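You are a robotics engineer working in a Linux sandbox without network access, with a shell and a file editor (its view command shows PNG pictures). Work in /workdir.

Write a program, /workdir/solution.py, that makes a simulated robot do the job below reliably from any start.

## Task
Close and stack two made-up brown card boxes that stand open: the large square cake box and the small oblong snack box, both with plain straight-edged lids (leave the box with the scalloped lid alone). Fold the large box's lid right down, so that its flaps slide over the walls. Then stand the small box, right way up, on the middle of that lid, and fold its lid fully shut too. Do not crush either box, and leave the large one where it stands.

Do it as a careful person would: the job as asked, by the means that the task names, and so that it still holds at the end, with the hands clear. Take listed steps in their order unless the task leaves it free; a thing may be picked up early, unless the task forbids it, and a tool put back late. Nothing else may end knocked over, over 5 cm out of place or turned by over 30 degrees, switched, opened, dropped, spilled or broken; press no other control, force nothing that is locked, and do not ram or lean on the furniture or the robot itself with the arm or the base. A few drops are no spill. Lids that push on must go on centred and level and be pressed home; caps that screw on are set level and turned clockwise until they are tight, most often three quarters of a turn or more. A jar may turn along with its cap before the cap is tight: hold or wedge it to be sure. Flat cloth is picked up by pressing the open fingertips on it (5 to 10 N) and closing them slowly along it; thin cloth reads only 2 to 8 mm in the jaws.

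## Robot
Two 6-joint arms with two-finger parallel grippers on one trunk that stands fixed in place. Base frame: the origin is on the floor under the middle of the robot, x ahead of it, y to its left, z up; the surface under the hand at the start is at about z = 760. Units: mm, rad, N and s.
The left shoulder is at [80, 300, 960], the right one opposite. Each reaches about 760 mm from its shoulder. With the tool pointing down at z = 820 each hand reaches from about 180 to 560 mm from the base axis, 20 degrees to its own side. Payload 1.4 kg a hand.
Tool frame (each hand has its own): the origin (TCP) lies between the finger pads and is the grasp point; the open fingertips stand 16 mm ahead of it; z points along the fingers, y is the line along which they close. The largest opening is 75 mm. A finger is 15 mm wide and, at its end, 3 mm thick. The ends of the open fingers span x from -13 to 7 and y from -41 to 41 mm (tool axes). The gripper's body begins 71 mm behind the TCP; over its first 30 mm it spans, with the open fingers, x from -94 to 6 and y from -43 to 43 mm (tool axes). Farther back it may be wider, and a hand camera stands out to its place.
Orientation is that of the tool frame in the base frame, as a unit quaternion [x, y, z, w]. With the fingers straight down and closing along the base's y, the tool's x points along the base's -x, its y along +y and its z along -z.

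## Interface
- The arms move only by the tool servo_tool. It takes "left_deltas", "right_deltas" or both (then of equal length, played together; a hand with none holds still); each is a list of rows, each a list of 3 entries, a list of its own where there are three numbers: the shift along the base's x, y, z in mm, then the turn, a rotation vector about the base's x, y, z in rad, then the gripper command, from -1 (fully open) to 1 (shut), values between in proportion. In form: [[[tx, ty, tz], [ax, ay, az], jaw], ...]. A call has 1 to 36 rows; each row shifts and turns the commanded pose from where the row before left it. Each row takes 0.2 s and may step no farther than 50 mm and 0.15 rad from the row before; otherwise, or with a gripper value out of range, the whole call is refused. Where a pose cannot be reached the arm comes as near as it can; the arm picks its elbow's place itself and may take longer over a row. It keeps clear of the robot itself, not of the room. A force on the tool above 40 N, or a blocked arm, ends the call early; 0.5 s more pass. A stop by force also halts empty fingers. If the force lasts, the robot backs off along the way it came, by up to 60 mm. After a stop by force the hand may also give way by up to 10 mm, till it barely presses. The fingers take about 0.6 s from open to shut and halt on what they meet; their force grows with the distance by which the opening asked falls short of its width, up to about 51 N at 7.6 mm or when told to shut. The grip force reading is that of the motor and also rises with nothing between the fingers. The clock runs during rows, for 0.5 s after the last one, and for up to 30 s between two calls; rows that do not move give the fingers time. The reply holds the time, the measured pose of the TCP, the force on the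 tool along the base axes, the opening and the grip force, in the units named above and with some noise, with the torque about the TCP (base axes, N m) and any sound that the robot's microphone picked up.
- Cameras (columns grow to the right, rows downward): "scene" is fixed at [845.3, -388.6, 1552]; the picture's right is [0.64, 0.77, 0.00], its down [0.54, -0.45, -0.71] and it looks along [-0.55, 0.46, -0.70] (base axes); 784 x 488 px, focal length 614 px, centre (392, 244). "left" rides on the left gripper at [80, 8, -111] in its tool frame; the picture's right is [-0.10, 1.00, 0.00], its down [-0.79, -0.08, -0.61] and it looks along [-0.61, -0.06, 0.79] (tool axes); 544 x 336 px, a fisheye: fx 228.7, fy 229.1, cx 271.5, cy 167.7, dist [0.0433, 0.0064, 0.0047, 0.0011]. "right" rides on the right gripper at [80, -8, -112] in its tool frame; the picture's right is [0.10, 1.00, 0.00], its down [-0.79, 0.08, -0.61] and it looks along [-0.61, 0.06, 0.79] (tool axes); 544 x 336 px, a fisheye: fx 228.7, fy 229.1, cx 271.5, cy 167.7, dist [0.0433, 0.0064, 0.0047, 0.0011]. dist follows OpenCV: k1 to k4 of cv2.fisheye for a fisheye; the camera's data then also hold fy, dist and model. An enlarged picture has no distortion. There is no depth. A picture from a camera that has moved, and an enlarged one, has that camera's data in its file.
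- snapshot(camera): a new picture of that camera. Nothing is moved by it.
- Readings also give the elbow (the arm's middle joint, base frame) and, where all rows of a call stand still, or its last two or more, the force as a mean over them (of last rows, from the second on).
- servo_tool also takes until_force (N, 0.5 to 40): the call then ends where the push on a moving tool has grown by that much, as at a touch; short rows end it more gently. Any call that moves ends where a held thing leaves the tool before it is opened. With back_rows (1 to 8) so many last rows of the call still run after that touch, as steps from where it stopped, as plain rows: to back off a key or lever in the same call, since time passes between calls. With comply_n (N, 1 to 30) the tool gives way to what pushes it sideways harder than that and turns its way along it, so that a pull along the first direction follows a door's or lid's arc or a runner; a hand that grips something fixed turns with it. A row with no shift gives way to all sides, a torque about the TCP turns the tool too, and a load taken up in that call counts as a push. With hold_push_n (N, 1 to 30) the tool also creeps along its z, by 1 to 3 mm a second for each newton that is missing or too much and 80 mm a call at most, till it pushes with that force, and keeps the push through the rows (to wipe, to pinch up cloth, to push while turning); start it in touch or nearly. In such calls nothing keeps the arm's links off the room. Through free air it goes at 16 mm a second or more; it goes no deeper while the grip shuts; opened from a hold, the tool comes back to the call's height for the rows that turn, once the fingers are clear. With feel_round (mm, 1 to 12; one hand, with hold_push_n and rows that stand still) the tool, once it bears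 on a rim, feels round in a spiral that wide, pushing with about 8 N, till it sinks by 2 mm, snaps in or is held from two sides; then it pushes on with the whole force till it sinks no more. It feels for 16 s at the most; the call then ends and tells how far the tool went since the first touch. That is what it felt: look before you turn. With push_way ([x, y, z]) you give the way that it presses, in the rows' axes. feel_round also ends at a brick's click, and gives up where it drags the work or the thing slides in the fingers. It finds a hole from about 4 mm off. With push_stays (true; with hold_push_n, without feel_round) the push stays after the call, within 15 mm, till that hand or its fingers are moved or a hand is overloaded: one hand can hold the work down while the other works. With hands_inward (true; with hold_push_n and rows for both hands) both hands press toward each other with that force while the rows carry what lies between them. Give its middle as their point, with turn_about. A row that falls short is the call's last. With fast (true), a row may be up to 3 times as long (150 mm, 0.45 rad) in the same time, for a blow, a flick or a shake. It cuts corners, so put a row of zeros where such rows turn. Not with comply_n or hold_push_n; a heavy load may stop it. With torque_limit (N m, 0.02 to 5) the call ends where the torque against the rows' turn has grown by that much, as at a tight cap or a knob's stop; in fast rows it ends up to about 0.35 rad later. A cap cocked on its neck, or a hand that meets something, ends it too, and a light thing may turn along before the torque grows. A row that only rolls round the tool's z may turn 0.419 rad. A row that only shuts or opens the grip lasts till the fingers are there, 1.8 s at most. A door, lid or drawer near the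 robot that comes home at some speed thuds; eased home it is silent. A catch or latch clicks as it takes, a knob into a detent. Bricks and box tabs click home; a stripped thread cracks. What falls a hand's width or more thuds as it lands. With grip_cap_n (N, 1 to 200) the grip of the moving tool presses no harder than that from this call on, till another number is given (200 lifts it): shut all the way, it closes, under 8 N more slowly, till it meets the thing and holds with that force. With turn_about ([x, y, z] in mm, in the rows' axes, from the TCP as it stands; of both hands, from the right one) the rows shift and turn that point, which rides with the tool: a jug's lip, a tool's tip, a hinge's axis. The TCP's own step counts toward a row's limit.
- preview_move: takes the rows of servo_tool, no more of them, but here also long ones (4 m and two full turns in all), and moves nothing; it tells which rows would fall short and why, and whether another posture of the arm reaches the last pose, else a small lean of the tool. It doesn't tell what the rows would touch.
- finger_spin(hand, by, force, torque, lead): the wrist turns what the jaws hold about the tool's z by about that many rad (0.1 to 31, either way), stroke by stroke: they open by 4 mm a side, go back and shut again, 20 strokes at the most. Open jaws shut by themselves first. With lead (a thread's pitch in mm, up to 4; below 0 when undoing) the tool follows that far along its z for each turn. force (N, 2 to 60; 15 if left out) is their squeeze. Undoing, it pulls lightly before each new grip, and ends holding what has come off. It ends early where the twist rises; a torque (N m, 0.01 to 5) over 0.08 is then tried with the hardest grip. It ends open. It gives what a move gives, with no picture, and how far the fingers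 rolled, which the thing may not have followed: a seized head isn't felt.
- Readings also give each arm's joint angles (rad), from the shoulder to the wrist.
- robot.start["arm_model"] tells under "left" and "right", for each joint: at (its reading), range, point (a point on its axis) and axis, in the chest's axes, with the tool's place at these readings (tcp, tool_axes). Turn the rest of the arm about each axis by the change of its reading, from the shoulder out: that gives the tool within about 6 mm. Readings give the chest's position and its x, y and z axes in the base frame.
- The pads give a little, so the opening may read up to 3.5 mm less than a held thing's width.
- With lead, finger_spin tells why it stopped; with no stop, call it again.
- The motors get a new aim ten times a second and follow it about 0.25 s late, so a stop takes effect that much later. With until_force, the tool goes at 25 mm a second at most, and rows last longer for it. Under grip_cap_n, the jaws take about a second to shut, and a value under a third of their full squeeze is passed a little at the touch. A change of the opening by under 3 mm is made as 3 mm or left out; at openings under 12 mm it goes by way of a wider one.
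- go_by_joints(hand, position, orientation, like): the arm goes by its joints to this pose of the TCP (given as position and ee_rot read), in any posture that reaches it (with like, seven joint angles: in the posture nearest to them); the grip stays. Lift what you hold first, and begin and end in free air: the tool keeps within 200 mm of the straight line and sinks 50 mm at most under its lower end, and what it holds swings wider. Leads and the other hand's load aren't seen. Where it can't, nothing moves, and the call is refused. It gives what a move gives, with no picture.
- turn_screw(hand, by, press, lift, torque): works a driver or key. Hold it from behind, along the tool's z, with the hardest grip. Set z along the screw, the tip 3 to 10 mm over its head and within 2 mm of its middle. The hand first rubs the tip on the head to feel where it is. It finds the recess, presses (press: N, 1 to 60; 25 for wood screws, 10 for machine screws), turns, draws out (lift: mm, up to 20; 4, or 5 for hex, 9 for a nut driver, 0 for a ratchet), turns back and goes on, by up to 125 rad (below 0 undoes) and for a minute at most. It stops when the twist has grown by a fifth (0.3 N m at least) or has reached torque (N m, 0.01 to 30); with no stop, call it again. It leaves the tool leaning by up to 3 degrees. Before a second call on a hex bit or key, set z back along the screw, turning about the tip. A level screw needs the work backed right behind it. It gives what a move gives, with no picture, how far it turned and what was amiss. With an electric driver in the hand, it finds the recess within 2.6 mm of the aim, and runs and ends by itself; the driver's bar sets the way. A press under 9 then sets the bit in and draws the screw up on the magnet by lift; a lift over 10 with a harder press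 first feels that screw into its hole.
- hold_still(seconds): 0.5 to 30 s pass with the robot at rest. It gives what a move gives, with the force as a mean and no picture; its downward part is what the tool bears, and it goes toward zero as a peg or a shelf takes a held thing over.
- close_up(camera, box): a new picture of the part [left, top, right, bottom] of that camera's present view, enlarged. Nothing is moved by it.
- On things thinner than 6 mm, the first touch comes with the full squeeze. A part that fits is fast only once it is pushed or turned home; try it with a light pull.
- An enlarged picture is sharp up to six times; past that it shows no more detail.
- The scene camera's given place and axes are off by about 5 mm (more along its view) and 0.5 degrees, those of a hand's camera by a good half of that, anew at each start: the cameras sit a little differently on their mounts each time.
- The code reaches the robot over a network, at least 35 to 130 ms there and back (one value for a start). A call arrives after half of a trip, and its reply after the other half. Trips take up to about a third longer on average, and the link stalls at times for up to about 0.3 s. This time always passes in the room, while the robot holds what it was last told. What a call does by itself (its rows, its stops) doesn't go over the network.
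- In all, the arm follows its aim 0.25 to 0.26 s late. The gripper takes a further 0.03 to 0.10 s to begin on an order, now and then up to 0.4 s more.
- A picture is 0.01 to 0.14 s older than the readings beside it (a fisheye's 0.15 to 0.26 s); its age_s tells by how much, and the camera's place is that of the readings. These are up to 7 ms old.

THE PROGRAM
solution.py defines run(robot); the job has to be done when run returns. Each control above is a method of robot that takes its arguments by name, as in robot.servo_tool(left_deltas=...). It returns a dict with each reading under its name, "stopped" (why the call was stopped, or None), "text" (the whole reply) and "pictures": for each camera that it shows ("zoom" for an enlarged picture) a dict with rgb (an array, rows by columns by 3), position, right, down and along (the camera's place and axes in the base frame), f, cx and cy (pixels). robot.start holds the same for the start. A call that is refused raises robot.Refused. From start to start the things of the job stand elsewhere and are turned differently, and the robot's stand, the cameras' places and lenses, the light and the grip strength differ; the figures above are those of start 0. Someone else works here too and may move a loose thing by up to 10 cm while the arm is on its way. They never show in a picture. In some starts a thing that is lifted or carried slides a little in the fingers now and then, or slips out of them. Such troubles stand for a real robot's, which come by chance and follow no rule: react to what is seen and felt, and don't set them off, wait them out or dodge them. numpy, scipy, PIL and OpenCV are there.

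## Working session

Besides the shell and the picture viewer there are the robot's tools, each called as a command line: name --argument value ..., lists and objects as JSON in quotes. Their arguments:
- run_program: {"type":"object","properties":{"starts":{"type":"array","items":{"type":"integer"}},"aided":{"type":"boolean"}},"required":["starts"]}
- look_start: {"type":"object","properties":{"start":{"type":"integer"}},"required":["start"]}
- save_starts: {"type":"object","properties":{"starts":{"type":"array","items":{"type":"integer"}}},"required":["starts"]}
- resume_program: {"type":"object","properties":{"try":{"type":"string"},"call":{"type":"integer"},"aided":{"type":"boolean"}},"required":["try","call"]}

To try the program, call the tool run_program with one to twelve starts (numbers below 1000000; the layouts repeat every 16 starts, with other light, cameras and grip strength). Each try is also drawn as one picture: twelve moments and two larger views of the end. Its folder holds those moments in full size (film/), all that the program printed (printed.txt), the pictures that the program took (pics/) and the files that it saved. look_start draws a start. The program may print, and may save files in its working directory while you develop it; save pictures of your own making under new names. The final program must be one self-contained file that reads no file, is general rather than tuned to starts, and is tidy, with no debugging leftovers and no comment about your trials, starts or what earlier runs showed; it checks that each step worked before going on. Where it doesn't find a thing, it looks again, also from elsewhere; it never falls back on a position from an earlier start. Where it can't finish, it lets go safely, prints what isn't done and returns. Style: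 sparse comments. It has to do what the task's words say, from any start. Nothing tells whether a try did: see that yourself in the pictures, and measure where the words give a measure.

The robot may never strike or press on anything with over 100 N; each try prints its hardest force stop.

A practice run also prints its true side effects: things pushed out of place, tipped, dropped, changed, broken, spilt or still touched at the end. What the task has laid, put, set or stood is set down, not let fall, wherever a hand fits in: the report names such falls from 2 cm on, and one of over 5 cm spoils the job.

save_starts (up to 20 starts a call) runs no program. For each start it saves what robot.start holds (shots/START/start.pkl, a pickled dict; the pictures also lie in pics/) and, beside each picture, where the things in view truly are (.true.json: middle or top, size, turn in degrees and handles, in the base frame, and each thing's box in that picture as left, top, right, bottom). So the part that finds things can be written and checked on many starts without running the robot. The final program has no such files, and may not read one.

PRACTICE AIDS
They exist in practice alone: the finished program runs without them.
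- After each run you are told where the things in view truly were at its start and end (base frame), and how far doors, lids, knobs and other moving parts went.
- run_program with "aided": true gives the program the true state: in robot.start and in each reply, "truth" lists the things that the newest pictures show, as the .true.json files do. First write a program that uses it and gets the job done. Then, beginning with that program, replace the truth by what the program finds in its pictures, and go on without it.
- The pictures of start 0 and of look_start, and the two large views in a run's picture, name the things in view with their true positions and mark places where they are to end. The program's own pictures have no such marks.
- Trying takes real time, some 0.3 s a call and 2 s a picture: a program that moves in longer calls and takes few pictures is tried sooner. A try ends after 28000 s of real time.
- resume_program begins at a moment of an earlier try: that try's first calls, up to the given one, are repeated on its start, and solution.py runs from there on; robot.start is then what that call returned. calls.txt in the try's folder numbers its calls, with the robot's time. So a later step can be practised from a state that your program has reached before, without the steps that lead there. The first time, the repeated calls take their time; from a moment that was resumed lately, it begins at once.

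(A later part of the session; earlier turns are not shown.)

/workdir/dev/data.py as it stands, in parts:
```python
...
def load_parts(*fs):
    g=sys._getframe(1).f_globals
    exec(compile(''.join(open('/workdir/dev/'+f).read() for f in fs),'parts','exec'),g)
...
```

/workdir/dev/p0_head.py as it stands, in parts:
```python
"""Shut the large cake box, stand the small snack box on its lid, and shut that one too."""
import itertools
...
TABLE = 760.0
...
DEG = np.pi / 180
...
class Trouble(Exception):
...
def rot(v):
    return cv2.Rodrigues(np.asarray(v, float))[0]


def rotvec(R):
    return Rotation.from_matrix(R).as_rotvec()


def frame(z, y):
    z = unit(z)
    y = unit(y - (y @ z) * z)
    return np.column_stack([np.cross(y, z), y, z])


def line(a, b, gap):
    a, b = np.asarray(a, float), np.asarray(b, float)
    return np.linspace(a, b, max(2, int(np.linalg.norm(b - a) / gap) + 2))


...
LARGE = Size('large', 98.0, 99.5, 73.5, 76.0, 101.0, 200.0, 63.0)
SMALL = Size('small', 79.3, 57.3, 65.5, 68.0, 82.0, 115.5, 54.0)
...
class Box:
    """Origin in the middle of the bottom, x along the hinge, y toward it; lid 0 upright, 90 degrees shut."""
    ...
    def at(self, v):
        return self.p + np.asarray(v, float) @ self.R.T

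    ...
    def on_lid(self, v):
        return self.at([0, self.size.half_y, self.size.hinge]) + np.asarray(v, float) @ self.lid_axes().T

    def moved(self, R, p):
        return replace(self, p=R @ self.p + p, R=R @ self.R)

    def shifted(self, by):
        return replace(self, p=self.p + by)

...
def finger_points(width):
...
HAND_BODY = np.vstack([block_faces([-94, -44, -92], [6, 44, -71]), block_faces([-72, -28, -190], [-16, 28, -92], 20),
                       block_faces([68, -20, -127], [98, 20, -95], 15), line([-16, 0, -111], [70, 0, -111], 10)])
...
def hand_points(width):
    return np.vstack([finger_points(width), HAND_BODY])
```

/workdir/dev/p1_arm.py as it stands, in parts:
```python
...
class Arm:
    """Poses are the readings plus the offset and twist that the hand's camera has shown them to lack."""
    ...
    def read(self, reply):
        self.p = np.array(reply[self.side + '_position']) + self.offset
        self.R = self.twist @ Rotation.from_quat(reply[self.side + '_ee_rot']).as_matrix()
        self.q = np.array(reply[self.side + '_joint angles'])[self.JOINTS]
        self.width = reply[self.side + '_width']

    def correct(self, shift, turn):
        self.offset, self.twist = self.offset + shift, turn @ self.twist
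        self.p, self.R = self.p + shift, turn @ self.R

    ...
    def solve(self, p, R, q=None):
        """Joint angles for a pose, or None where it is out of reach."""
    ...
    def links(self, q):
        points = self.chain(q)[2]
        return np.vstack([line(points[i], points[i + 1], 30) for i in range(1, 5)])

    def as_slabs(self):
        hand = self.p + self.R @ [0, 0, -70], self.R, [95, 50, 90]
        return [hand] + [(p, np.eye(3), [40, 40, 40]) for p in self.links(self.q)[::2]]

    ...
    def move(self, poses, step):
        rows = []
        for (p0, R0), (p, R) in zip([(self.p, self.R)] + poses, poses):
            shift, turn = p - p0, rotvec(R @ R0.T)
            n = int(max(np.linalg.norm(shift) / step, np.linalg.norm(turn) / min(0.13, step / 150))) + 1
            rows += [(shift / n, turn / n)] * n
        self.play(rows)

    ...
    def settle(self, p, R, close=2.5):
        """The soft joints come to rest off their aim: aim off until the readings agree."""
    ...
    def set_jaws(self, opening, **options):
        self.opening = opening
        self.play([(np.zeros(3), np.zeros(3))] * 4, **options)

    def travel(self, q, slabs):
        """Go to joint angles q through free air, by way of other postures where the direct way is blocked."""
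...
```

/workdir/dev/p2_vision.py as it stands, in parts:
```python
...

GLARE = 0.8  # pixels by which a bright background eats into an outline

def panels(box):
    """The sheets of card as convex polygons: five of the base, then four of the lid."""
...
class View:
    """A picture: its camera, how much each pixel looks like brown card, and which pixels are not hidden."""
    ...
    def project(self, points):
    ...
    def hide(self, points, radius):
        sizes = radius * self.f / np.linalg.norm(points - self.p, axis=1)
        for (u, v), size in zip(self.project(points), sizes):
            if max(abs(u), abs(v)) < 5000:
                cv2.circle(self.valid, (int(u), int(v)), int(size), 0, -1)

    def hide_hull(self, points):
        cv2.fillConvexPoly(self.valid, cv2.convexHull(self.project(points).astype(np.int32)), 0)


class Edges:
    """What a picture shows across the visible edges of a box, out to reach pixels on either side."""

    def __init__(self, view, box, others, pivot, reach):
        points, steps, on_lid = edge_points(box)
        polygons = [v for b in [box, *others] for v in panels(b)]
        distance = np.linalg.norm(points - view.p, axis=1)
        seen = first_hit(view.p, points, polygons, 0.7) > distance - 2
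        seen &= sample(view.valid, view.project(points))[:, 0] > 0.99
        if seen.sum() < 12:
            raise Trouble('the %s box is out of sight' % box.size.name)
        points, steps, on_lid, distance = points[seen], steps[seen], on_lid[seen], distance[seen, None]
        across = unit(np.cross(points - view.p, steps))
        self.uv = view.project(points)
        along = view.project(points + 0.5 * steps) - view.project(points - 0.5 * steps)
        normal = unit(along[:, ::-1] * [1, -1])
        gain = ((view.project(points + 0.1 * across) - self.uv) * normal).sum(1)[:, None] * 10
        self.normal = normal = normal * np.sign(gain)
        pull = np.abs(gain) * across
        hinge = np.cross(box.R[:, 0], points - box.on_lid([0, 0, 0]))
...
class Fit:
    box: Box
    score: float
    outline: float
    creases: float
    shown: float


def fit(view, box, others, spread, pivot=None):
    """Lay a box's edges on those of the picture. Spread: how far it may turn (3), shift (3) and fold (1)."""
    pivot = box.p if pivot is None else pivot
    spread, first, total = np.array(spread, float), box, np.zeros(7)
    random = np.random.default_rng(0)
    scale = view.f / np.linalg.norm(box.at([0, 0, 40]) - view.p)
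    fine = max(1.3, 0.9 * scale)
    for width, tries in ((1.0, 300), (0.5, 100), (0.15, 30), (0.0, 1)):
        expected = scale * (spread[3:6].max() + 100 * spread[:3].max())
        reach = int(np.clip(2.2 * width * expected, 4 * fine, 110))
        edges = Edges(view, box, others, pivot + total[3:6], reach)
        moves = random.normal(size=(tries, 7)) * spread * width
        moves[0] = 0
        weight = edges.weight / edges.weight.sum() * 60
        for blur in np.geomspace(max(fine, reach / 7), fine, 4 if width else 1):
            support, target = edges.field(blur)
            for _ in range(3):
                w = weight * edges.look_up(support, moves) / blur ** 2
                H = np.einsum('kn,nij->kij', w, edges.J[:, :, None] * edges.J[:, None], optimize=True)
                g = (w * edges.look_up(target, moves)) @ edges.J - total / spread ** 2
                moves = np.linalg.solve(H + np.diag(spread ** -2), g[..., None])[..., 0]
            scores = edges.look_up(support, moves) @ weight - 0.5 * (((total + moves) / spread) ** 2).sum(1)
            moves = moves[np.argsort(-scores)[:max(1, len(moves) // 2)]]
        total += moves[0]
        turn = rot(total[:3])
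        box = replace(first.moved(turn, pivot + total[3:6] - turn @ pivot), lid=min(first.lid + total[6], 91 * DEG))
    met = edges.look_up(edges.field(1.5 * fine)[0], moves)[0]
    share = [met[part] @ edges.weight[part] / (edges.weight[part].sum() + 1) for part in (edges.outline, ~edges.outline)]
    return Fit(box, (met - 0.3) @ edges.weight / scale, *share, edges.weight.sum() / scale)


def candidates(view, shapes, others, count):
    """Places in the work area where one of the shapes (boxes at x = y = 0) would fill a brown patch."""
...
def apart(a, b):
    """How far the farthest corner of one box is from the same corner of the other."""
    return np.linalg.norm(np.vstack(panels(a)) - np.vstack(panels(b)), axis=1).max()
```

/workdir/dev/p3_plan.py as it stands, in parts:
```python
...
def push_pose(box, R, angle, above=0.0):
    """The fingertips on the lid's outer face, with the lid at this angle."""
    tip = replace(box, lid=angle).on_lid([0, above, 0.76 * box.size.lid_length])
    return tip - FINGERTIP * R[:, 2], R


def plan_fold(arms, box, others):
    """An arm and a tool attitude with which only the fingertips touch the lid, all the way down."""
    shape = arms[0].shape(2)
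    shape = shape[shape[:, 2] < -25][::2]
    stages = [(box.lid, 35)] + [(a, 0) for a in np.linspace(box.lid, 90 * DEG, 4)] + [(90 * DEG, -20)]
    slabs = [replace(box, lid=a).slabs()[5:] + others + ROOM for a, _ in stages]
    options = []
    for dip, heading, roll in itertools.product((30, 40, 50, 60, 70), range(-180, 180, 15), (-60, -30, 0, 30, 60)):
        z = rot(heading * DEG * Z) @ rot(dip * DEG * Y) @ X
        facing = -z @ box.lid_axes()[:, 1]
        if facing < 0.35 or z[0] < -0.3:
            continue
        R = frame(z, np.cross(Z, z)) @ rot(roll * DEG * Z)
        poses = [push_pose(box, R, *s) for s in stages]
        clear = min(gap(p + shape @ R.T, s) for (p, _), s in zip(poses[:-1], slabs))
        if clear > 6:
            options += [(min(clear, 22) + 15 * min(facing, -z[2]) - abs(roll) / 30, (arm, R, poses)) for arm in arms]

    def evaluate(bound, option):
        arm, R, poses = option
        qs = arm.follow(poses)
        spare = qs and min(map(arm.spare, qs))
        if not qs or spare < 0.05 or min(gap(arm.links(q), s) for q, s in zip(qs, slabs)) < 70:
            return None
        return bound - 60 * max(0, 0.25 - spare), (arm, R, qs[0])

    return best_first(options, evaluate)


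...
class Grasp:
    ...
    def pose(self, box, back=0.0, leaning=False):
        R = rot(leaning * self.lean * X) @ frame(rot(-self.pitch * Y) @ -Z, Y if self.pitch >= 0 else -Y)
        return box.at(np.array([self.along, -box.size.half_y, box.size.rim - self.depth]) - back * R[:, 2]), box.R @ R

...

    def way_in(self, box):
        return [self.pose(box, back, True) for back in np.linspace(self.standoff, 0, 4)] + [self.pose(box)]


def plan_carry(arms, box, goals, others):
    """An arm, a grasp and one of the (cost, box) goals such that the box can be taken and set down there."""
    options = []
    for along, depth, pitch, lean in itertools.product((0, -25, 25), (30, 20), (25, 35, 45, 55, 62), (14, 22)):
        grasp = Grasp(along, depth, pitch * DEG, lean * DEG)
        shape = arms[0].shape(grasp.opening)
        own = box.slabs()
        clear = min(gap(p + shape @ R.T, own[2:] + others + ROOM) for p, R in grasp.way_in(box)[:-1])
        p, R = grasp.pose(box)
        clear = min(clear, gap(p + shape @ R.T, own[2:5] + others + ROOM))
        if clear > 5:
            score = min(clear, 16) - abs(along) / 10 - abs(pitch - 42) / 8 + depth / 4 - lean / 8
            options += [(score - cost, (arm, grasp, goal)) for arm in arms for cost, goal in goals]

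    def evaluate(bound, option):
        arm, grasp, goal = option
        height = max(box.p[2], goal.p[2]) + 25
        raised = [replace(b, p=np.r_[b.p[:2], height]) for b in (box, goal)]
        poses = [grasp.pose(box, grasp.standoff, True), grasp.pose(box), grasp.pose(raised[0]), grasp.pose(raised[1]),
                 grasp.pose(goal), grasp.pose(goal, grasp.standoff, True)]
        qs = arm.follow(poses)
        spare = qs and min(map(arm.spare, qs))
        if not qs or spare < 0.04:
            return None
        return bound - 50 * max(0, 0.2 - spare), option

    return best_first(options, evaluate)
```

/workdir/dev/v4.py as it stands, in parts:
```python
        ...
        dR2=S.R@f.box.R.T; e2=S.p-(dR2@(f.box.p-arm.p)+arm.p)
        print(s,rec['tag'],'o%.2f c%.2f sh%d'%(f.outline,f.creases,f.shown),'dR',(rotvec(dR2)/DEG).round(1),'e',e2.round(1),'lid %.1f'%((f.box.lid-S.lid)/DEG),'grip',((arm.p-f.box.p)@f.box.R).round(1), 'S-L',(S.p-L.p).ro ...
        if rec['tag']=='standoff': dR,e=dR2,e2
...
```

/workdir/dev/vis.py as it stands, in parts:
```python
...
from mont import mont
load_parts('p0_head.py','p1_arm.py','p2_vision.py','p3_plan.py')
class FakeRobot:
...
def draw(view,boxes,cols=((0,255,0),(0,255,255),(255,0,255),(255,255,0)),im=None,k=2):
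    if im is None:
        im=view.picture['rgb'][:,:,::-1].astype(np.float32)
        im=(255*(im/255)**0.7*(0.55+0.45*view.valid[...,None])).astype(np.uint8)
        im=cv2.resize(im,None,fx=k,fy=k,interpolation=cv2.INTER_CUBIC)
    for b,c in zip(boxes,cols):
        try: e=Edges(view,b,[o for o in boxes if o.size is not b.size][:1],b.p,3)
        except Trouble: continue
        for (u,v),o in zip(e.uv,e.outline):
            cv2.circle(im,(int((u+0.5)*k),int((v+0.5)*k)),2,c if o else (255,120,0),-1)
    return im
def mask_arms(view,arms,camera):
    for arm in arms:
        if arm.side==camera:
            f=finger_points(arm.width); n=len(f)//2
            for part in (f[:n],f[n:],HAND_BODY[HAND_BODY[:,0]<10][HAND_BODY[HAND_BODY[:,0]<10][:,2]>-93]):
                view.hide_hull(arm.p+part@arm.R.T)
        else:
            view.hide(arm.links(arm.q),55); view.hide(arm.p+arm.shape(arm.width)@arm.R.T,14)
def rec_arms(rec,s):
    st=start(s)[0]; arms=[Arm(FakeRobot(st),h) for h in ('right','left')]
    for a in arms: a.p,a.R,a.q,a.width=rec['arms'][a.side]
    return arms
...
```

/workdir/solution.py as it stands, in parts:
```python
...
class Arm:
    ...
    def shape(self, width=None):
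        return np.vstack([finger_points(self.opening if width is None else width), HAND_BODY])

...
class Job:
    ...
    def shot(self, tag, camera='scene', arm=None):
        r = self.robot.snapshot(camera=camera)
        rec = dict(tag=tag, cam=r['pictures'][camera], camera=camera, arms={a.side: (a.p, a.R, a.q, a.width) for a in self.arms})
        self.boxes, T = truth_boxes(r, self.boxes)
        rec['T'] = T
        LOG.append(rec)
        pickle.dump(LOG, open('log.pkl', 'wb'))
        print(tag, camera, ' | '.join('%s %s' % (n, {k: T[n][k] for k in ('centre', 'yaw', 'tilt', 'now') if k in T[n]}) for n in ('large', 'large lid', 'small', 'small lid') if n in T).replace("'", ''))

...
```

```bash
cd /workdir/dev; python3 - <<'E'
s=open('p3_plan.py').read()
s=s.replace('''    """The fingertips on the lid's outer face, with the lid at this angle."""
    tip = replace(box, lid=angle).on_lid([0, above, 0.76 * box.size.lid_length])
''','''    """The fingertips on the lid at this angle. They slide toward the hinge as it shuts, which holds the box down."""
    along = np.interp(angle, [12 * DEG, 90 * DEG], [0.86, 0.6]) * box.size.lid_length
    tip = replace(box, lid=angle).on_lid([0, above, along])
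''')
s=s.replace("shape = arms[0].shape(2)","shape = hand_points(2)").replace("arms[0].shape(grasp.opening)","hand_points(grasp.opening)")
s=s.replace("stages = [(box.lid, 35)]","stages = [(box.lid, 55)]")
s=s.replace('''    def way_in(self, box):''','''    def lookout(self, box):
        p, R = self.pose(box, self.standoff + 35, True)
        return p + box.R @ [0, -25, 10], R

    def way_in(self, box):''')
s=s.replace("poses = [grasp.pose(box, grasp.standoff, True), grasp.pose(box),","poses = [grasp.lookout(box), grasp.pose(box, grasp.standoff, True), grasp.pose(box),")
s=s.replace("grasp.pose(box), grasp.pose(raised[0]), grasp.pose(raised[1]),\n                 grasp.pose(goal),","grasp.pose(box), grasp.pose(raised[0]),\n                 grasp.pose(raised[1]), grasp.pose(goal),")
open('p3_plan.py','w').write(s)

s=open('p2_vision.py').read()
s=s.replace("GLARE = 0.8 ","GLARE = 0.5 ")
s=s.replace('''    shown: float

''','''    shown: float

    @property
    def good(self):
        return self.shown > 300 and self.score > 0.38 * self.shown and self.outline > 0.55

''',1)
s=s.replace('''    def hide_hull(self, points):
        cv2.fillConvexPoly(self.valid, cv2.convexHull(self.project(points).astype(np.int32)), 0)
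''','''    def hide_arm(self, arm):
        if np.linalg.norm(arm.p - self.p) > 160:
            self.hide(arm.links(arm.q), 55)
            self.hide(arm.p + hand_points(arm.width) @ arm.R.T, 16)
            return
        body = HAND_BODY[(HAND_BODY[:, 0] < 10) & (HAND_BODY[:, 2] > -93)]
        for part in *np.split(finger_points(arm.width), 2), body:
            cv2.fillConvexPoly(self.valid, cv2.convexHull(self.project(arm.p + part @ arm.R.T).astype(np.int32)), 0)
''')
s=s.replace('''def fit(view, box, others, spread, pivot=None):
    """Lay a box's edges on those of the picture. Spread: how far it may turn (3), shift (3) and fold (1)."""
    pivot = box.p if pivot is None else pivot
    spread, first, total = np.array(spread, float), box, np.zeros(7)
''','''def leeway(tilt, yaw, shift, lift, lid):
    return np.array([tilt * DEG, tilt * DEG, yaw * DEG, shift, shift, lift, lid * DEG])


def fit(view, box, others, spread, pivot=None):
    """Lay a box's edges on those of the picture, within some leeway."""
    pivot = box.p if pivot is None else pivot
    first, total = box, np.zeros(7)
''')
s=s.replace('''        if seen.sum() < 12:
            raise Trouble('the %s box is out of sight' % box.size.name)
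''','''        if seen.sum() < 12:
            raise OutOfSight
''')
s=s.replace('''        edges = Edges(view, box, others, pivot + total[3:6], reach)
''','''        try:
            edges = Edges(view, box, others, pivot + total[3:6], reach)
        except OutOfSight:
            return Fit(box, 0, 0, 0, 0)
''')
s=s.replace('''class Edges:''','''class OutOfSight(Exception):
    pass


class Edges:''')
s=s.replace("    share = [met[part] @ edges.weight[part] / (edges.weight[part].sum() + 1) for part in (edges.outline, ~edges.outline)]",
"    share = [(met[part] @ edges.weight[part] + 7) / (edges.weight[part].sum() + 10) for part in (edges.outline, ~edges.outline)]")
open('p2_vision.py','w').write(s)
s=open('vis.py').read()
s=s.replace("except Trouble: continue","except OutOfSight: continue")
i=s.index('def mask_arms'); j=s.index('def rec_arms')
s=s[:i]+"def mask_arms(view,arms,camera=None):\n    for arm in arms: view.hide_arm(arm)\ndef say(*a): print(*a)\n"+s[j:]
open('vis.py','w').write(s)
E
cat > p4_job.py <<'E'


# ---------------------------------------------------------------- the job

def lid_middle(large):
    return large.at([0, -1, large.size.hinge])


def off_middle(small, large):
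    return (small.at([0, -1, 0]) - lid_middle(large)) @ large.R


def stands_on(small, large):
    off = off_middle(small, large)
    return small.tilt < 6 * DEG and abs(off[2]) < 12 and np.abs(off[:2]).max() < large.size.half_x


def is_shut(box):
    return box.lid > 87.5 * DEG


def locate(view, size, known):
    """A box where it was last seen, or else wherever the picture shows it."""
    others = [box for s, box in known.items() if s != size]
    loose = leeway(4, 8, 16, 12, 8) if view.fisheye else leeway(1.5, 7, 14, 6, 8)
    fits = [fit(view, known[size], others, loose)] if size in known else []
    if not (fits and fits[0].good and fits[0].outline > 0.72):
        floors = [TABLE] + [lid_middle(box)[2] for box in others if box.size == LARGE and is_shut(box)]
        lids = [5 * DEG, 25 * DEG, 45 * DEG] + [known[size].lid] * (size in known)
        shapes = [Box(size, z * Z, rot(yaw * DEG * Z), lid) for z in floors for lid in lids for yaw in range(0, 360, 15)]
        fits += [fit(view, box, others, loose) for box in candidates(view, shapes, others, 12)]
    best = max(fits, key=lambda f: f.score, default=None)
    note('locate', view, best, others)  # DEV
    return best.box if best and best.good and best.shown > 550 else None


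def grounded(view, box, large):
    """One picture leaves the distance in doubt: slide the box along the line of sight onto what bears it."""
    low = min(v[2] for v in panels(box)[0]) if box.tilt > 4 * DEG else box.p[2]
    floors = [TABLE + 1] + [lid_middle(large)[2]] * (large is not None)
    floor = min(floors, key=lambda z: abs(z - low))
    ray = box.at([0, 0, box.size.rim]) - view.p
    return box.shifted(ray * (floor - low) / min(ray[2], -0.3 * np.linalg.norm(ray)))


class Job:
    def __init__(self, robot):
        self.robot = robot
        self.arms = [Arm(robot, 'right'), Arm(robot, 'left')]
        self.greys = {name: View(picture).grey for name, picture in robot.start['pictures'].items()}
        self.boxes = {}
        self.holder = None
        self.overview = None

    def view(self, arm=None):
        """A picture from a hand's camera, or from the scene's, enlarged where it is known where to look."""
        camera = arm.side if arm else 'scene'
        if arm:
            self.robot.hold_still(seconds=0.5)
        reply = self.robot.snapshot(camera=camera)
        self.last = reply  # DEV
        view = View(reply['pictures'][camera], self.greys.get(camera))
        self.greys[camera] = view.grey
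        for each in self.arms:
            each.read(reply)
        if arm:
            view.p, view.R = arm.p + arm.twist @ (view.p + arm.offset - arm.p), arm.twist @ view.R
        for each in self.arms:
            view.hide_arm(each)
        return view

    def enlarged(self, view, boxes):
        uv = view.project(np.vstack([v for box in boxes for v in panels(box)]))
        whole = np.array(view.shade.shape[::-1])
        half = min(1, max(0.2, 1.15 * ((uv.max(0) - uv.min(0)) / whole).max())) * whole / 2
        middle = np.clip((uv.max(0) + uv.min(0)) / 2, half, whole - half)
        reply = self.robot.close_up(camera='scene', box=[int(v) for v in (*(middle - half), *(middle + half))])
        zoom = View(reply['pictures']['zoom'], view.grey)
        for arm in self.arms:
            zoom.hide_arm(arm)
        return zoom

    def find_in(self, view):
        found = {}
        for size in LARGE, SMALL:
            box = locate(view, size, {**self.boxes, **found})
            if box:
                found[size] = box
        return found

    def survey(self):
        """Find both boxes: with the scene camera, and where that doesn't show them, with a hand's."""
        view = self.view()
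        found = self.find_in(view)
        if len(found) == 2:
            zoom = self.enlarged(view, found.values())
            for size, other in (LARGE, SMALL), (SMALL, LARGE):
                closer = fit(zoom, found[size], [found[other]], leeway(1.5, 2, 4, 5, 3))
                note('zoom', zoom, closer, [found[other]])  # DEV
                if closer.good:
                    found[size] = closer.box
        seen = {}
        for size, box in found.items():
            seen[size] = grounded(view, box, seen.get(LARGE, self.boxes.get(LARGE)) if size == SMALL else None)
        self.boxes.update(seen)
        if len(seen) < 2:
            self.look_from_above(seen)

    def look_from_above(self, seen):
        for arm, y in itertools.product(self.arms, (170, 0)):
            R = rot(-arm.out * y / 400 * Z) @ frame(np.array([0.3, 0, -1]), Y)
            arm.travel(arm.solve(np.array([340, arm.out * y, 1090]), R), self.obstacles(arm))
            view = self.view(arm)
            found = self.find_in(view)
            self.park(arm)
            if not found:
                continue
            anchor = next((size for size in found if size in seen), None)
            if anchor:
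                turn = seen[anchor].R @ found[anchor].R.T
                shift = seen[anchor].p - turn @ found[anchor].p
            else:
                turn = rot(np.cross(next(iter(found.values())).R[:, 2], Z))
                shift = view.p - turn @ view.p
            for size in found:
                if size not in seen:
                    large = seen.get(LARGE, self.boxes.get(LARGE)) if size == SMALL else None
                    seen[size] = grounded(view, found[size].moved(turn, shift), large)
            self.boxes.update(seen)
            if len(seen) == 2:
                return
        raise Trouble('the %s box was not found' % (SMALL if LARGE in seen else LARGE).name)

    def check_undisturbed(self):
        view = self.view()
        for size, box in self.find_in(view).items():
            box = grounded(view, box, self.boxes[LARGE] if size == SMALL else None)
            if apart(box, self.boxes[size]) > 18:
                self.boxes[size] = box
                raise Trouble('the %s box has moved' % size.name)

    def others(self, size):
        return [box for s, box in self.boxes.items() if s != size]

    def sight(self, arm, size, spread):
        """Correct the hand's pose by where its camera sees a box."""
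        box, view = self.boxes[size], self.view(arm)
        seen = fit(view, box, self.others(size), spread, arm.p)
        note('sight', view, seen, self.others(size))  # DEV
        turn = box.R @ seen.box.R.T
        shift = box.p - arm.p - turn @ (seen.box.p - arm.p)
        if not seen.good or np.abs(np.r_[rotvec(turn), shift] / spread[:6]).max() > 3.5:
            return False
        arm.correct(shift, turn)
        say('  bias', arm.offset.round(), (rotvec(arm.twist) / DEG).round(1))  # DEV
        return True

    def obstacles(self, arm):
        slabs = [slab for box in self.boxes.values() for slab in box.slabs()]
        return slabs + [slab for other in self.arms if other is not arm for slab in other.as_slabs()]

    def park(self, arm):
        R = rot(arm.out * 0.5 * Z) @ frame(np.array([0.35, 0, -1]), Y)
        place = np.array([290, arm.out * 430, 990])
        if np.linalg.norm(arm.p - place) > 40:
            arm.travel(arm.solve(place, R), self.obstacles(arm))
        arm.correct(-arm.offset, arm.twist.T)

    def clear_view(self):
        for arm in self.arms:
            arm.opening = 2
            arm.shift(np.array([-40, 70 * arm.out, 0]), 20)
        for arm in self.arms:
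            self.park(arm)

    def fold(self, size):
        box = self.boxes[size]
        plan = plan_fold(self.arms, box, self.others(size)[0].slabs())
        if not plan:
            raise Trouble('the %s lid is out of reach' % size.name)
        arm, R, q = plan
        say('fold', size.name, arm.side, R[:, 2].round(2))  # DEV
        arm.opening = 2
        arm.travel(q, self.obstacles(arm))
        self.check_undisturbed()
        if not self.sight(arm, size, leeway(3.5, 3.5, 14, 12, 1)):
            say('no sight')  # DEV
        start = push_pose(box, R, min(box.lid, 82 * DEG), 14)
        arm.move([start], 12)
        arm.move([push_pose(box, R, a) for a in line([min(box.lid, 82 * DEG)], [82 * DEG], 4 * DEG)[:, 0]], 8)
        stalls = 0
        for _ in range(14):
            height = arm.p[2]
            arm.shift(-4 * Z, 1.1)
            stalls = stalls + 1 if height - arm.p[2] < 1.6 else 0
            if stalls == 2:
                break
        say('  tip over lid %.0f' % (arm.p[2] + 16 * R[2, 2] - box.p[2] - box.size.hinge), _)  # DEV
        arm.shift(15 * Z, 5)
        arm.shift(55 * Z, 15)
        self.boxes[size] = replace(box, lid=90 * DEG)
        self.park(arm)

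    def goals(self):
        small, large = self.boxes[SMALL], self.boxes[LARGE]
        goals = []
        for yaw in range(-180, 180, 15):
            R = large.R @ rot(yaw * DEG * Z)
            turn = np.linalg.norm(rotvec(R @ small.R.T)) / DEG
            if turn < 100:
                cost = 0.2 * abs((yaw + 45) % 90 - 45) + 0.05 * turn + 0.03 * abs(yaw)
                goals.append((cost, replace(small, p=lid_middle(large) + R @ Y, R=R)))
        return goals

    def stack(self):
        plan = plan_carry(self.arms, self.boxes[SMALL], self.goals(), self.boxes[LARGE].slabs())
        if not plan:
            raise Trouble('the small box is out of reach')
        arm, grasp, goal = plan
        say('stack', arm.side, grasp.along, grasp.depth, round(grasp.pitch / DEG), round(grasp.lean / DEG), 'yaw %.0f' % (goal.yaw / DEG))  # DEV
        self.take(arm, grasp)
        self.carry(arm, goal)
        self.release(arm, grasp)
        self.park(arm)

    def take(self, arm, grasp):
        small = self.boxes[SMALL]
        way = grasp.way_in(small)
        arm.opening = grasp.opening
        arm.travel(arm.solve(*grasp.lookout(small)), self.obstacles(arm))
        self.check_undisturbed()
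        if not self.sight(arm, SMALL, leeway(3.5, 3.5, 14, 12, 2)):
            raise Trouble('the hand does not see the small box where it was')
        arm.move(way[:1], 12)
        if not self.sight(arm, SMALL, leeway(1.5, 1.5, 4, 4, 2)):
            raise Trouble('the small box has moved')
        arm.settle(*way[0])
        arm.move(way[1:-1], 10)
        arm.settle(*way[-2])
        arm.opening = 22
        arm.move(way[-1:], 8)
        self.watch(arm)
        say('  grip at', ((arm.p - self.boxes[SMALL].p) @ self.boxes[SMALL].R).round())  # DEV
        arm.set_jaws(0, grip_cap_n=20)

    def watch(self, arm):
        """See how the small box sits at the hand."""
        view = self.view(arm)
        seen = fit(view, self.boxes[SMALL], [self.boxes[LARGE]], leeway(4, 3, 6, 6, 2), arm.p)
        note('watch', view, seen, [self.boxes[LARGE]])  # DEV
        if not seen.good:
            raise Trouble('the small box is not in the hand')
        self.boxes[SMALL] = seen.box

    def bring(self, arm, places, step):
        """Move the hand so that the box in it goes through these places."""
        small, p, R = self.boxes[SMALL], arm.p, arm.R
        poses = [(b.at((p - small.p) @ small.R), b.R @ small.R.T @ R) for b in places]
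        arm.move(poses, step)
        arm.settle(*poses[-1])
        turn = arm.R @ R.T
        self.boxes[SMALL] = small.moved(turn, arm.p - turn @ p)

    def carry(self, arm, goal):
        small = self.boxes[SMALL]
        self.bring(arm, [small.shifted(15 * Z)], 6)
        self.watch(arm)
        high = max(goal.p[2], small.p[2]) + 22
        self.bring(arm, [replace(b, p=np.r_[b.p[:2], high]) for b in (small, goal)], 14)
        self.watch(arm)
        say('  grip at', ((arm.p - self.boxes[SMALL].p) @ self.boxes[SMALL].R).round(), 'tilt %.1f' % (self.boxes[SMALL].tilt / DEG))  # DEV
        self.bring(arm, [goal.shifted(10 * Z), goal.shifted(-2 * Z)], 5)
        self.boxes[SMALL] = goal

    def release(self, arm, grasp):
        arm.set_jaws(16)
        arm.opening = 26
        way = grasp.way_in(self.boxes[SMALL])
        off = arm.p - way[-1][0]
        arm.move([(p + off, R) for p, R in way[-2::-1]] + [grasp.lookout(self.boxes[SMALL])], 10)

    def next_step(self):
        small, large = self.boxes[SMALL], self.boxes[LARGE]
        off = np.linalg.norm(off_middle(small, large)[:2])
        say('state L', large.p.round(), '%.0f %.1f' % (large.yaw / DEG, large.lid / DEG), 'S', off_middle(small, large).round(), '%.0f %.1f t%.0f' % (small.yaw / DEG, small.lid / DEG, small.tilt / DEG), truth_text(self.last))  # DEV
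        if not is_shut(large):
            return 'the large box is not shut', lambda: self.fold(LARGE)
        if not stands_on(small, large) or off > 10 and small.lid < 40 * DEG:
            return 'the small box is not on the middle of the large one', self.stack
        if not is_shut(small):
            return 'the small box is not shut', lambda: self.fold(SMALL)
        return None, None

    def back_off(self):
        for arm in self.arms:
            self.park(arm)


def run(robot):
    job = Job(robot)
    job.clear_view()
    for _ in range(8):
        try:
            job.survey()
            undone, step = job.next_step()
            if not undone:
                return
            step()
        except Trouble as trouble:
            print('Trouble:', trouble)
            job.back_off()
E
cat > hooks.py <<'E'

import os as _os
_N = [0]
def say(*a):
    print(*[str(x).replace('. ', ' ').replace('.]', ']').replace('  ', ' ') if isinstance(x, np.ndarray) else x for x in a])
def note(tag, view, f, others):
    _N[0] += 1
    if f is None:
        return say('  %s: nothing' % tag)
    if not f.good or f.score < 0.44 * f.shown:
        say('  #%d %s %s good=%s %.2f o%.2f c%.2f sh%d' % (_N[0], tag, f.box.size.name, f.good, f.score / max(f.shown, 1) + 0.3, f.outline, f.creases, f.shown))
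    with open('fits.pkl', 'ab') as out:
        import pickle
        pack = lambda b: (b.size.name, b.p, b.R, b.lid)
        pic = {k: v for k, v in view.picture.items() if k != 'rgb'}
        pickle.dump(dict(n=_N[0], tag=tag, pic=pic, jpg=cv2.imencode('.png', view.picture['rgb'])[1], p=view.p, R=view.R, grey=view.grey, valid=np.packbits(view.valid > 0),
                         box=pack(f.box), others=[pack(b) for b in others], q=(f.score, f.outline, f.creases, f.shown)), out)
def truth_text(reply):
    T = {t['name'].replace('second ', '').replace(' cake box', '').replace(' snack box', ''): t for t in reply.get('truth', [])}
    if 'small lid' not in T or 'large lid' not in T:
        return ''
    S, L = T['small lid'], T['large lid']
    return 'TRUE L %s %s S %s %s' % (np.array(L['pivot']) - [0, 100, 76], L['now'], np.array(S['pivot']) - L['pivot'] + [0, 42.5, -68], S['now'])
E
cat > build.sh <<'E'
#!/bin/bash
cd /workdir/dev
if [ "$1" = final ]; then cat p0_head.py p1_arm.py p2_vision.py p3_plan.py p4_job.py | grep -v '# DEV$' > ../solution.py
else cat p0_head.py p1_arm.py p2_vision.py p3_plan.py p4_job.py hooks.py $1 > ../solution.py; fi
python3 -c "import ast;ast.parse(open('/workdir/solution.py').read())"
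E
chmod +x build.sh; ./build.sh
cat > t4.py <<'E'
from vis import *
load_parts('p4_job.py')
import vis
for k,v in list(globals().items()): setattr(vis,k,v) if not k.startswith('__') else None
for s in range(16):
    st,c=start(s); arms=[Arm(FakeRobot(st),h) for h in ('right','left')]
    L,S=Box(LARGE,c+[20,-240,2],np.eye(3),34.4*DEG),Box(SMALL,c,np.eye(3),14*DEG)
    job=Job(FakeRobot(st)); t=time.time()
    a=plan_fold(arms,L,S.slabs()); L=replace(L,lid=90*DEG); job.boxes={LARGE:L,SMALL:S}
    b=plan_carry(arms,S,job.goals(),L.slabs()); d=plan_fold(arms,b[2],L.slabs())
    print(s,c[:2],a[0].side,a[1][:,2],'|',b[0].side,b[1].along,b[1].depth,round(b[1].pitch/DEG),round(b[1].lean/DEG),round(b[2].yaw/DEG),'|',d[0].side,d[1][:,2],'%.1f'%(time.time()-t))
E
python3 t4.py
```

```text
0 [500. 140.] left [ 0.2  -0.74 -0.64] | right 0 30 45 14 0 | left [ 0.38 -0.66 -0.64] 0.9
1 [500. 190.] left [ 0.32 -0.56 -0.77] | right 0 20 55 14 0 | left [ 0.32 -0.56 -0.77] 0.8
2 [450.  90.] right [ 0.56 -0.32 -0.77] | right 0 30 45 14 0 | left [ 0.2  -0.74 -0.64] 0.8
3 [450.  40.] right [ 0.56 -0.32 -0.77] | right 0 30 45 14 0 | right [ 0.56 -0.32 -0.77] 0.9
4 [550. 140.] left [ 0.66 -0.38 -0.64] | right 0 20 55 14 0 | left [ 0.38 -0.66 -0.64] 1.1
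5 [500.  90.] right [ 0.56 -0.32 -0.77] | right 0 30 45 14 0 | left [ 0.38 -0.66 -0.64] 1.0
6 [550.  40.] right [ 0.66 -0.38 -0.64] | right 0 30 45 14 0 | right [ 0.66 -0.38 -0.64] 1.1
7 [550.  90.] right [ 0.66 -0.38 -0.64] | right 0 30 45 14 0 | left [ 0.61 -0.61 -0.5 ] 1.2
8 [550.  40.] right [ 0.66 -0.38 -0.64] | right 0 30 45 14 0 | right [ 0.66 -0.38 -0.64] 1.1
9 [450. 190.] left [ 0.13 -0.48 -0.87] | right 0 30 45 14 0 | left [ 0.17 -0.62 -0.77] 0.7
10 [450. 140.] left [ 0.32 -0.56 -0.77] | right 0 30 45 14 0 | left [ 0.32 -0.56 -0.77] 0.7
11 [400.  90.] left [ 0.17 -0.62 -0.77] | right 0 30 45 14 0 | left [ 0.32 -0.56 -0.77] 0.7
12 [500.  40.] right [ 0.56 -0.32 -0.77] | right 0 30 45 14 0 | right [ 0.66 -0.38 -0.64] 0.9
13 [500.  40.] right [ 0.56 -0.32 -0.77] | right 0 30 45 14 0 | right [ 0.66 -0.38 -0.64] 0.9
14 [400.  90.] left [ 0.17 -0.62 -0.77] | right 0 30 45 14 0 | left [ 0.32 -0.56 -0.77] 0.7
15 [450.  90.] right [ 0.56 -0.32 -0.77] | right 0 30 45 14 0 | left [ 0.2  -0.74 -0.64] 0.8
```

run_program --starts '[6,24,13]' --aided true

```text
start 6: the program crashed; ended at 8 s after 5 calls; force stops 0; side effects: none; picture: runs/011_start6/film.png
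truly, at the start (base frame, mm): second large cake box lid middle [567.0, -156.0, 920.0], turned to 34.4 degrees (shut 90.0, open -30.0); small snack box middle [550.0, 40.0, 760.0], turned 0.0 degrees; top of the cake box stack top [567.0, -154.0, 920.0], turned 0.0 degrees; second small snack box lid middle [550.0, 84.0, 884.0], turned to 14.0 degrees (shut 90.0, open -30.0); second large cake box left front flap middle [474.0, -263.0, 799.0], turned to 89.7 degrees (shut 0.0, open 90.0); second large cake box left lid flap middle [468.0, -228.0, 972.0], turned to 89.3 degrees (shut 0.0, open 90.0); second large cake box left skirt middle [467.0, -182.0, 901.0], turned to 89.3 degrees (shut 0.0, open 90.0); second large cake box left wall middle [472.0, -200.0, 797.0], turned to 89.3 degrees (shut 0.0, open 90.0); second large cake box left back flap middle [474.0, -128.0, 796.0], turned to 89.7 degrees (shut 0.0, open 90.0); second small snack box left skirt middle [468.0, 57.0, 878.0], turned to 89.3 degrees (shut 0.0, open 90.0); second small snack box left back flap middle [473.0, 72.0, 792.0], turned to 89.6 degrees (shut 0.0, open 90.0); second small snack box left lid flap middle [470.0, 49.0, 920.0], turned to 89.3 degrees (shut 0.0, open 90.0); second small snack box back wall middle [550.0, 97.0, 794.0], turned to 89.3 degrees (shut 0.0, open 90.0); second large cake box front wall middle [569.0, -299.0, 799.0], turned to 89.3 degrees (shut 0.0, open 90.0); second large cake box front skirt middle [566.0, -237.0, 986.0], turned to 89.3 degrees (shut 0.0, open 90.0); second small snack box left wall middle [471.0, 40.0, 793.0], turned to 89.3 degrees (shut 0.0, open 90.0)
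truly, at the end (base frame, mm): second large cake box lid middle [567.0, -156.0, 920.0], turned to 34.4 degrees (shut 90.0, open -30.0); small snack box middle [550.0, 40.0, 760.0], turned 0.0 degrees; top of the cake box stack top [567.0, -154.0, 920.0], turned 0.0 degrees; second small snack box lid middle [550.0, 84.0, 884.0], turned to 14.0 degrees (shut 90.0, open -30.0); second large cake box left lid flap middle [468.0, -228.0, 972.0], turned to 89.3 degrees (shut 0.0, open 90.0); second large cake box left front flap middle [474.0, -263.0, 799.0], turned to 89.7 degrees (shut 0.0, open 90.0); second large cake box left skirt middle [467.0, -182.0, 901.0], turned to 89.3 degrees (shut 0.0, open 90.0); second large cake box front skirt middle [566.0, -237.0, 986.0], turned to 89.3 degrees (shut 0.0, open 90.0); second large cake box left wall middle [472.0, -200.0, 797.0], turned to 89.3 degrees (shut 0.0, open 90.0); second large cake box front wall middle [569.0, -299.0, 799.0], turned to 89.3 degrees (shut 0.0, open 90.0); first creased box blank right front flap middle [472.0, 713.0, 792.0], turned to 65.6 degrees (shut 0.0, open 90.0); second creased box blank right front flap middle [475.0, 716.0, 793.0], turned to 63.9 degrees (shut 0.0, open 90.0); second large cake box left back flap middle [474.0, -128.0, 796.0], turned to 89.7 degrees (shut 0.0, open 90.0); third creased box blank right front flap middle [472.0, 720.0, 793.0], turned to 61.4 degrees (shut 0.0, open 90.0); fifth creased box blank right front flap middle [475.0, 726.0, 794.0], turned to 58.3 degrees (shut 0.0, open 90.0); seventh creased box blank right front flap middle [474.0, 733.0, 794.0], turned to 54.0 degrees (shut 0.0, open 90.0)
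truly, parts that move: second large cake box lid turns from 90 (shut) to -30 (open) degrees: 34.4 at the start, 34.4 to 34.4 on the way, 34.4 at the end; second small snack box lid turns from 90 (shut) to -30 (open) degrees: 14 at the start, 14 to 14 on the way, 14 at the end; second large cake box left front flap turns from 0 (shut) to 90 (open) degrees: 89.7 at the start, 89.7 to 89.7 on the way, 89.7 at the end; second large cake box left lid flap turns from 0 (shut) to 90 (open) degrees: 89.3 at the start, 89.3 to 89.3 on the way, 89.3 at the end; second large cake box left skirt turns from 0 (shut) to 90 (open) degrees: 89.3 at the start, 89.3 to 89.3 on the way, 89.3 at the end; second large cake box left wall turns from 0 (shut) to 90 (open) degrees: 89.3 at the start, 89.3 to 89.3 on the way, 89.3 at the end; second large cake box left back flap turns from 0 (shut) to 90 (open) degrees: 89.7 at the start, 89.7 to 89.7 on the way, 89.7 at the end; second small snack box left skirt turns from 0 (shut) to 90 (open) degrees: 89.3 at the start, 89.3 to 89.3 on the way, 89.3 at the end
Traceback (most recent call last):
  File "solution.py", line 939, in run
    job.survey()
    ~~~~~~~~~~^^
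  File "solution.py", line 728, in survey
    view = self.view()
  File "solution.py", line 700, in view
    each.read(reply)
    ~~~~~~~~~^^^^^^^
  File "solution.py", line 158, in read
    self.p = np.array(reply[self.side + '_position']) + self.offset
                      ~~~~~^^^^^^^^^^^^^^^^^^^^^^^^^
KeyError: 'right_position'

start 24: the program crashed; ended at 8 s after 5 calls; force stops 0; side effects: none; picture: runs/011_start24/film.png
truly, at the start (base frame, mm): second large cake box lid middle [567.0, -156.0, 920.0], turned to 34.4 degrees (shut 90.0, open -30.0); small snack box middle [550.0, 40.0, 760.0], turned 0.0 degrees; top of the cake box stack top [567.0, -154.0, 920.0], turned 0.0 degrees; second small snack box lid middle [550.0, 84.0, 884.0], turned to 14.0 degrees (shut 90.0, open -30.0); second large cake box left front flap middle [474.0, -263.0, 799.0], turned to 89.7 degrees (shut 0.0, open 90.0); second large cake box left lid flap middle [468.0, -228.0, 972.0], turned to 89.3 degrees (shut 0.0, open 90.0); second large cake box left skirt middle [467.0, -182.0, 901.0], turned to 89.3 degrees (shut 0.0, open 90.0); second large cake box left wall middle [472.0, -200.0, 797.0], turned to 89.3 degrees (shut 0.0, open 90.0); second small snack box left skirt middle [468.0, 57.0, 878.0], turned to 89.3 degrees (shut 0.0, open 90.0); second large cake box left back flap middle [474.0, -128.0, 796.0], turned to 89.7 degrees (shut 0.0, open 90.0); second small snack box left back flap middle [473.0, 72.0, 792.0], turned to 89.6 degrees (shut 0.0, open 90.0); second small snack box left lid flap middle [470.0, 49.0, 920.0], turned to 89.3 degrees (shut 0.0, open 90.0); second small snack box back wall middle [550.0, 97.0, 794.0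], turned to 89.3 degrees (shut 0.0, open 90.0); second large cake box front wall middle [569.0, -299.0, 799.0], turned to 89.3 degrees (shut 0.0, open 90.0); second small snack box left wall middle [471.0, 40.0, 793.0], turned to 89.3 degrees (shut 0.0, open 90.0); second large cake box front skirt middle [566.0, -237.0, 986.0], turned to 89.3 degrees (shut 0.0, open 90.0)
truly, at the end (base frame, mm): second large cake box lid middle [567.0, -156.0, 920.0], turned to 34.4 degrees (shut 90.0, open -30.0); small snack box middle [550.0, 40.0, 760.0], turned 0.0 degrees; top of the cake box stack top [567.0, -154.0, 920.0], turned 0.0 degrees; second small snack box lid middle [550.0, 84.0, 884.0], turned to 14.0 degrees (shut 90.0, open -30.0); second large cake box left lid flap middle [468.0, -228.0, 972.0], turned to 89.3 degrees (shut 0.0, open 90.0); second large cake box left front flap middle [474.0, -263.0, 799.0], turned to 89.7 degrees (shut 0.0, open 90.0); second large cake box left skirt middle [467.0, -182.0, 901.0], turned to 89.3 degrees (shut 0.0, open 90.0); second large cake box front skirt middle [566.0, -237.0, 986.0], turned to 89.3 degrees (shut 0.0, open 90.0); second large cake box left wall middle [472.0, -200.0, 797.0], turned to 89.3 degrees (shut 0.0, open 90.0); second large cake box front wall middle [569.0, -299.0, 799.0], turned to 89.3 degrees (shut 0.0, open 90.0); first creased box blank right front flap middle [472.0, 713.0, 792.0], turned to 65.6 degrees (shut 0.0, open 90.0); second creased box blank right front flap middle [475.0, 716.0, 793.0], turned to 63.9 degrees (shut 0.0, open 90.0); third creased box blank right front flap middle [472.0, 720.0, 793.0], turned to 61.4 degrees (shut 0.0, open 90.0); second large cake box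 left back flap middle [474.0, -128.0, 796.0], turned to 89.7 degrees (shut 0.0, open 90.0); fifth creased box blank right front flap middle [475.0, 726.0, 794.0], turned to 58.3 degrees (shut 0.0, open 90.0); seventh creased box blank right front flap middle [474.0, 733.0, 794.0], turned to 54.0 degrees (shut 0.0, open 90.0)
truly, parts that move: second large cake box lid turns from 90 (shut) to -30 (open) degrees: 34.4 at the start, 34.4 to 34.4 on the way, 34.4 at the end; second small snack box lid turns from 90 (shut) to -30 (open) degrees: 14 at the start, 14 to 14 on the way, 14 at the end; second large cake box left front flap turns from 0 (shut) to 90 (open) degrees: 89.7 at the start, 89.7 to 89.7 on the way, 89.7 at the end; second large cake box left lid flap turns from 0 (shut) to 90 (open) degrees: 89.3 at the start, 89.3 to 89.3 on the way, 89.3 at the end; second large cake box left skirt turns from 0 (shut) to 90 (open) degrees: 89.3 at the start, 89.3 to 89.3 on the way, 89.3 at the end; second large cake box left wall turns from 0 (shut) to 90 (open) degrees: 89.3 at the start, 89.3 to 89.3 on the way, 89.3 at the end; second small snack box left skirt turns from 0 (shut) to 90 (open) degrees: 89.3 at the start, 89.3 to 89.3 on the way, 89.3 at the end; second large cake box left back flap turns from 0 (shut) to 90 (open) degrees: 89.7 at the start, 89.7 to 89.7 on the way, 89.7 at the end
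Traceback (most recent call last):
  File "solution.py", line 939, in run
    job.survey()
    ~~~~~~~~~~^^
  File "solution.py", line 728, in survey
    view = self.view()
  File "solution.py", line 700, in view
    each.read(reply)
    ~~~~~~~~~^^^^^^^
  File "solution.py", line 158, in read
    self.p = np.array(reply[self.side + '_position']) + self.offset
                      ~~~~~^^^^^^^^^^^^^^^^^^^^^^^^^
KeyError: 'right_position'

start 13: the program crashed; ended at 8 s after 5 calls; force stops 0; side effects: none; picture: runs/011_start13/film.png
truly, at the start (base frame, mm): second large cake box lid middle [517.0, -156.0, 920.0], turned to 34.4 degrees (shut 90.0, open -30.0); small snack box middle [500.0, 40.0, 760.0], turned 0.0 degrees; top of the cake box stack top [517.0, -154.0, 920.0], turned 0.0 degrees; second small snack box lid middle [500.0, 84.0, 884.0], turned to 14.0 degrees (shut 90.0, open -30.0); second large cake box left front flap middle [424.0, -263.0, 799.0], turned to 89.7 degrees (shut 0.0, open 90.0); second large cake box left lid flap middle [418.0, -228.0, 972.0], turned to 89.3 degrees (shut 0.0, open 90.0); second large cake box left skirt middle [417.0, -182.0, 901.0], turned to 89.3 degrees (shut 0.0, open 90.0); second large cake box left wall middle [422.0, -200.0, 797.0], turned to 89.3 degrees (shut 0.0, open 90.0); second large cake box left back flap middle [424.0, -128.0, 796.0], turned to 89.7 degrees (shut 0.0, open 90.0); second large cake box front wall middle [519.0, -299.0, 799.0], turned to 89.3 degrees (shut 0.0, open 90.0); second large cake box front skirt middle [516.0, -237.0, 986.0], turned to 89.3 degrees (shut 0.0, open 90.0); second small snack box left skirt middle [418.0, 57.0, 878.0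], turned to 89.3 degrees (shut 0.0, open 90.0); second small snack box back wall middle [500.0, 97.0, 794.0], turned to 89.3 degrees (shut 0.0, open 90.0); second small snack box left back flap middle [423.0, 72.0, 792.0], turned to 89.6 degrees (shut 0.0, open 90.0); second small snack box left lid flap middle [420.0, 49.0, 920.0], turned to 89.3 degrees (shut 0.0, open 90.0); large cake box middle [520.0, -200.0, 762.0], turned 0.0 degrees
truly, at the end (base frame, mm): second large cake box lid middle [517.0, -156.0, 920.0], turned to 34.4 degrees (shut 90.0, open -30.0); small snack box middle [500.0, 40.0, 760.0], turned 0.0 degrees; top of the cake box stack top [517.0, -154.0, 920.0], turned 0.0 degrees; second small snack box lid middle [500.0, 84.0, 884.0], turned to 14.0 degrees (shut 90.0, open -30.0); second large cake box left lid flap middle [418.0, -228.0, 972.0], turned to 89.3 degrees (shut 0.0, open 90.0); second large cake box left front flap middle [424.0, -263.0, 799.0], turned to 89.7 degrees (shut 0.0, open 90.0); second large cake box left skirt middle [417.0, -182.0, 901.0], turned to 89.3 degrees (shut 0.0, open 90.0); second large cake box front skirt middle [516.0, -237.0, 986.0], turned to 89.3 degrees (shut 0.0, open 90.0); second large cake box left wall middle [422.0, -200.0, 797.0], turned to 89.3 degrees (shut 0.0, open 90.0); second large cake box front wall middle [519.0, -299.0, 799.0], turned to 89.3 degrees (shut 0.0, open 90.0); first creased box blank right front flap middle [422.0, 713.0, 792.0], turned to 65.6 degrees (shut 0.0, open 90.0); second large cake box left back flap middle [424.0, -128.0, 796.0], turned to 89.7 degrees (shut 0.0, open 90.0); second creased box blank right front flap middle [425.0, 716.0, 793.0],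 turned to 63.9 degrees (shut 0.0, open 90.0); second large cake box right lid flap middle [615.0, -228.0, 976.0], turned to 89.3 degrees (shut 0.0, open 90.0); large cake box middle [520.0, -200.0, 762.0], turned 0.0 degrees; sixth folded box blank right back flap middle [604.0, 511.0, 772.0], turned to -0.3 degrees (shut 0.0, open 90.0)
truly, parts that move: second large cake box lid turns from 90 (shut) to -30 (open) degrees: 34.4 at the start, 34.4 to 34.4 on the way, 34.4 at the end; second small snack box lid turns from 90 (shut) to -30 (open) degrees: 14 at the start, 14 to 14 on the way, 14 at the end; second large cake box left front flap turns from 0 (shut) to 90 (open) degrees: 89.7 at the start, 89.7 to 89.7 on the way, 89.7 at the end; second large cake box left lid flap turns from 0 (shut) to 90 (open) degrees: 89.3 at the start, 89.3 to 89.3 on the way, 89.3 at the end; second large cake box left skirt turns from 0 (shut) to 90 (open) degrees: 89.3 at the start, 89.3 to 89.3 on the way, 89.3 at the end; second large cake box left wall turns from 0 (shut) to 90 (open) degrees: 89.3 at the start, 89.3 to 89.3 on the way, 89.3 at the end; second large cake box left back flap turns from 0 (shut) to 90 (open) degrees: 89.7 at the start, 89.7 to 89.7 on the way, 89.7 at the end; second large cake box front wall turns from 0 (shut) to 90 (open) degrees: 89.3 at the start, 89.3 to 89.3 on the way, 89.3 at the end
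Traceback (most recent call last):
  File "solution.py", line 939, in run
    job.survey()
    ~~~~~~~~~~^^
  File "solution.py", line 728, in survey
    view = self.view()
  File "solution.py", line 700, in view
    each.read(reply)
    ~~~~~~~~~^^^^^^^
  File "solution.py", line 158, in read
    self.p = np.array(reply[self.side + '_position']) + self.offset
                      ~~~~~^^^^^^^^^^^^^^^^^^^^^^^^^
KeyError: 'right_position'
```

```bash
cd /workdir/dev; python3 - <<'E'
s=open('p4_job.py').read()
s=s.replace('''        if arm:
            self.robot.hold_still(seconds=0.5)
        reply = self.robot.snapshot(camera=camera)
''','''        readings = self.robot.hold_still(seconds=0.5)
        reply = self.robot.snapshot(camera=camera)
''').replace("each.read(reply)","each.read(readings)")
open('p4_job.py','w').write(s)
E
./build.sh
```

```text
(no output)
```

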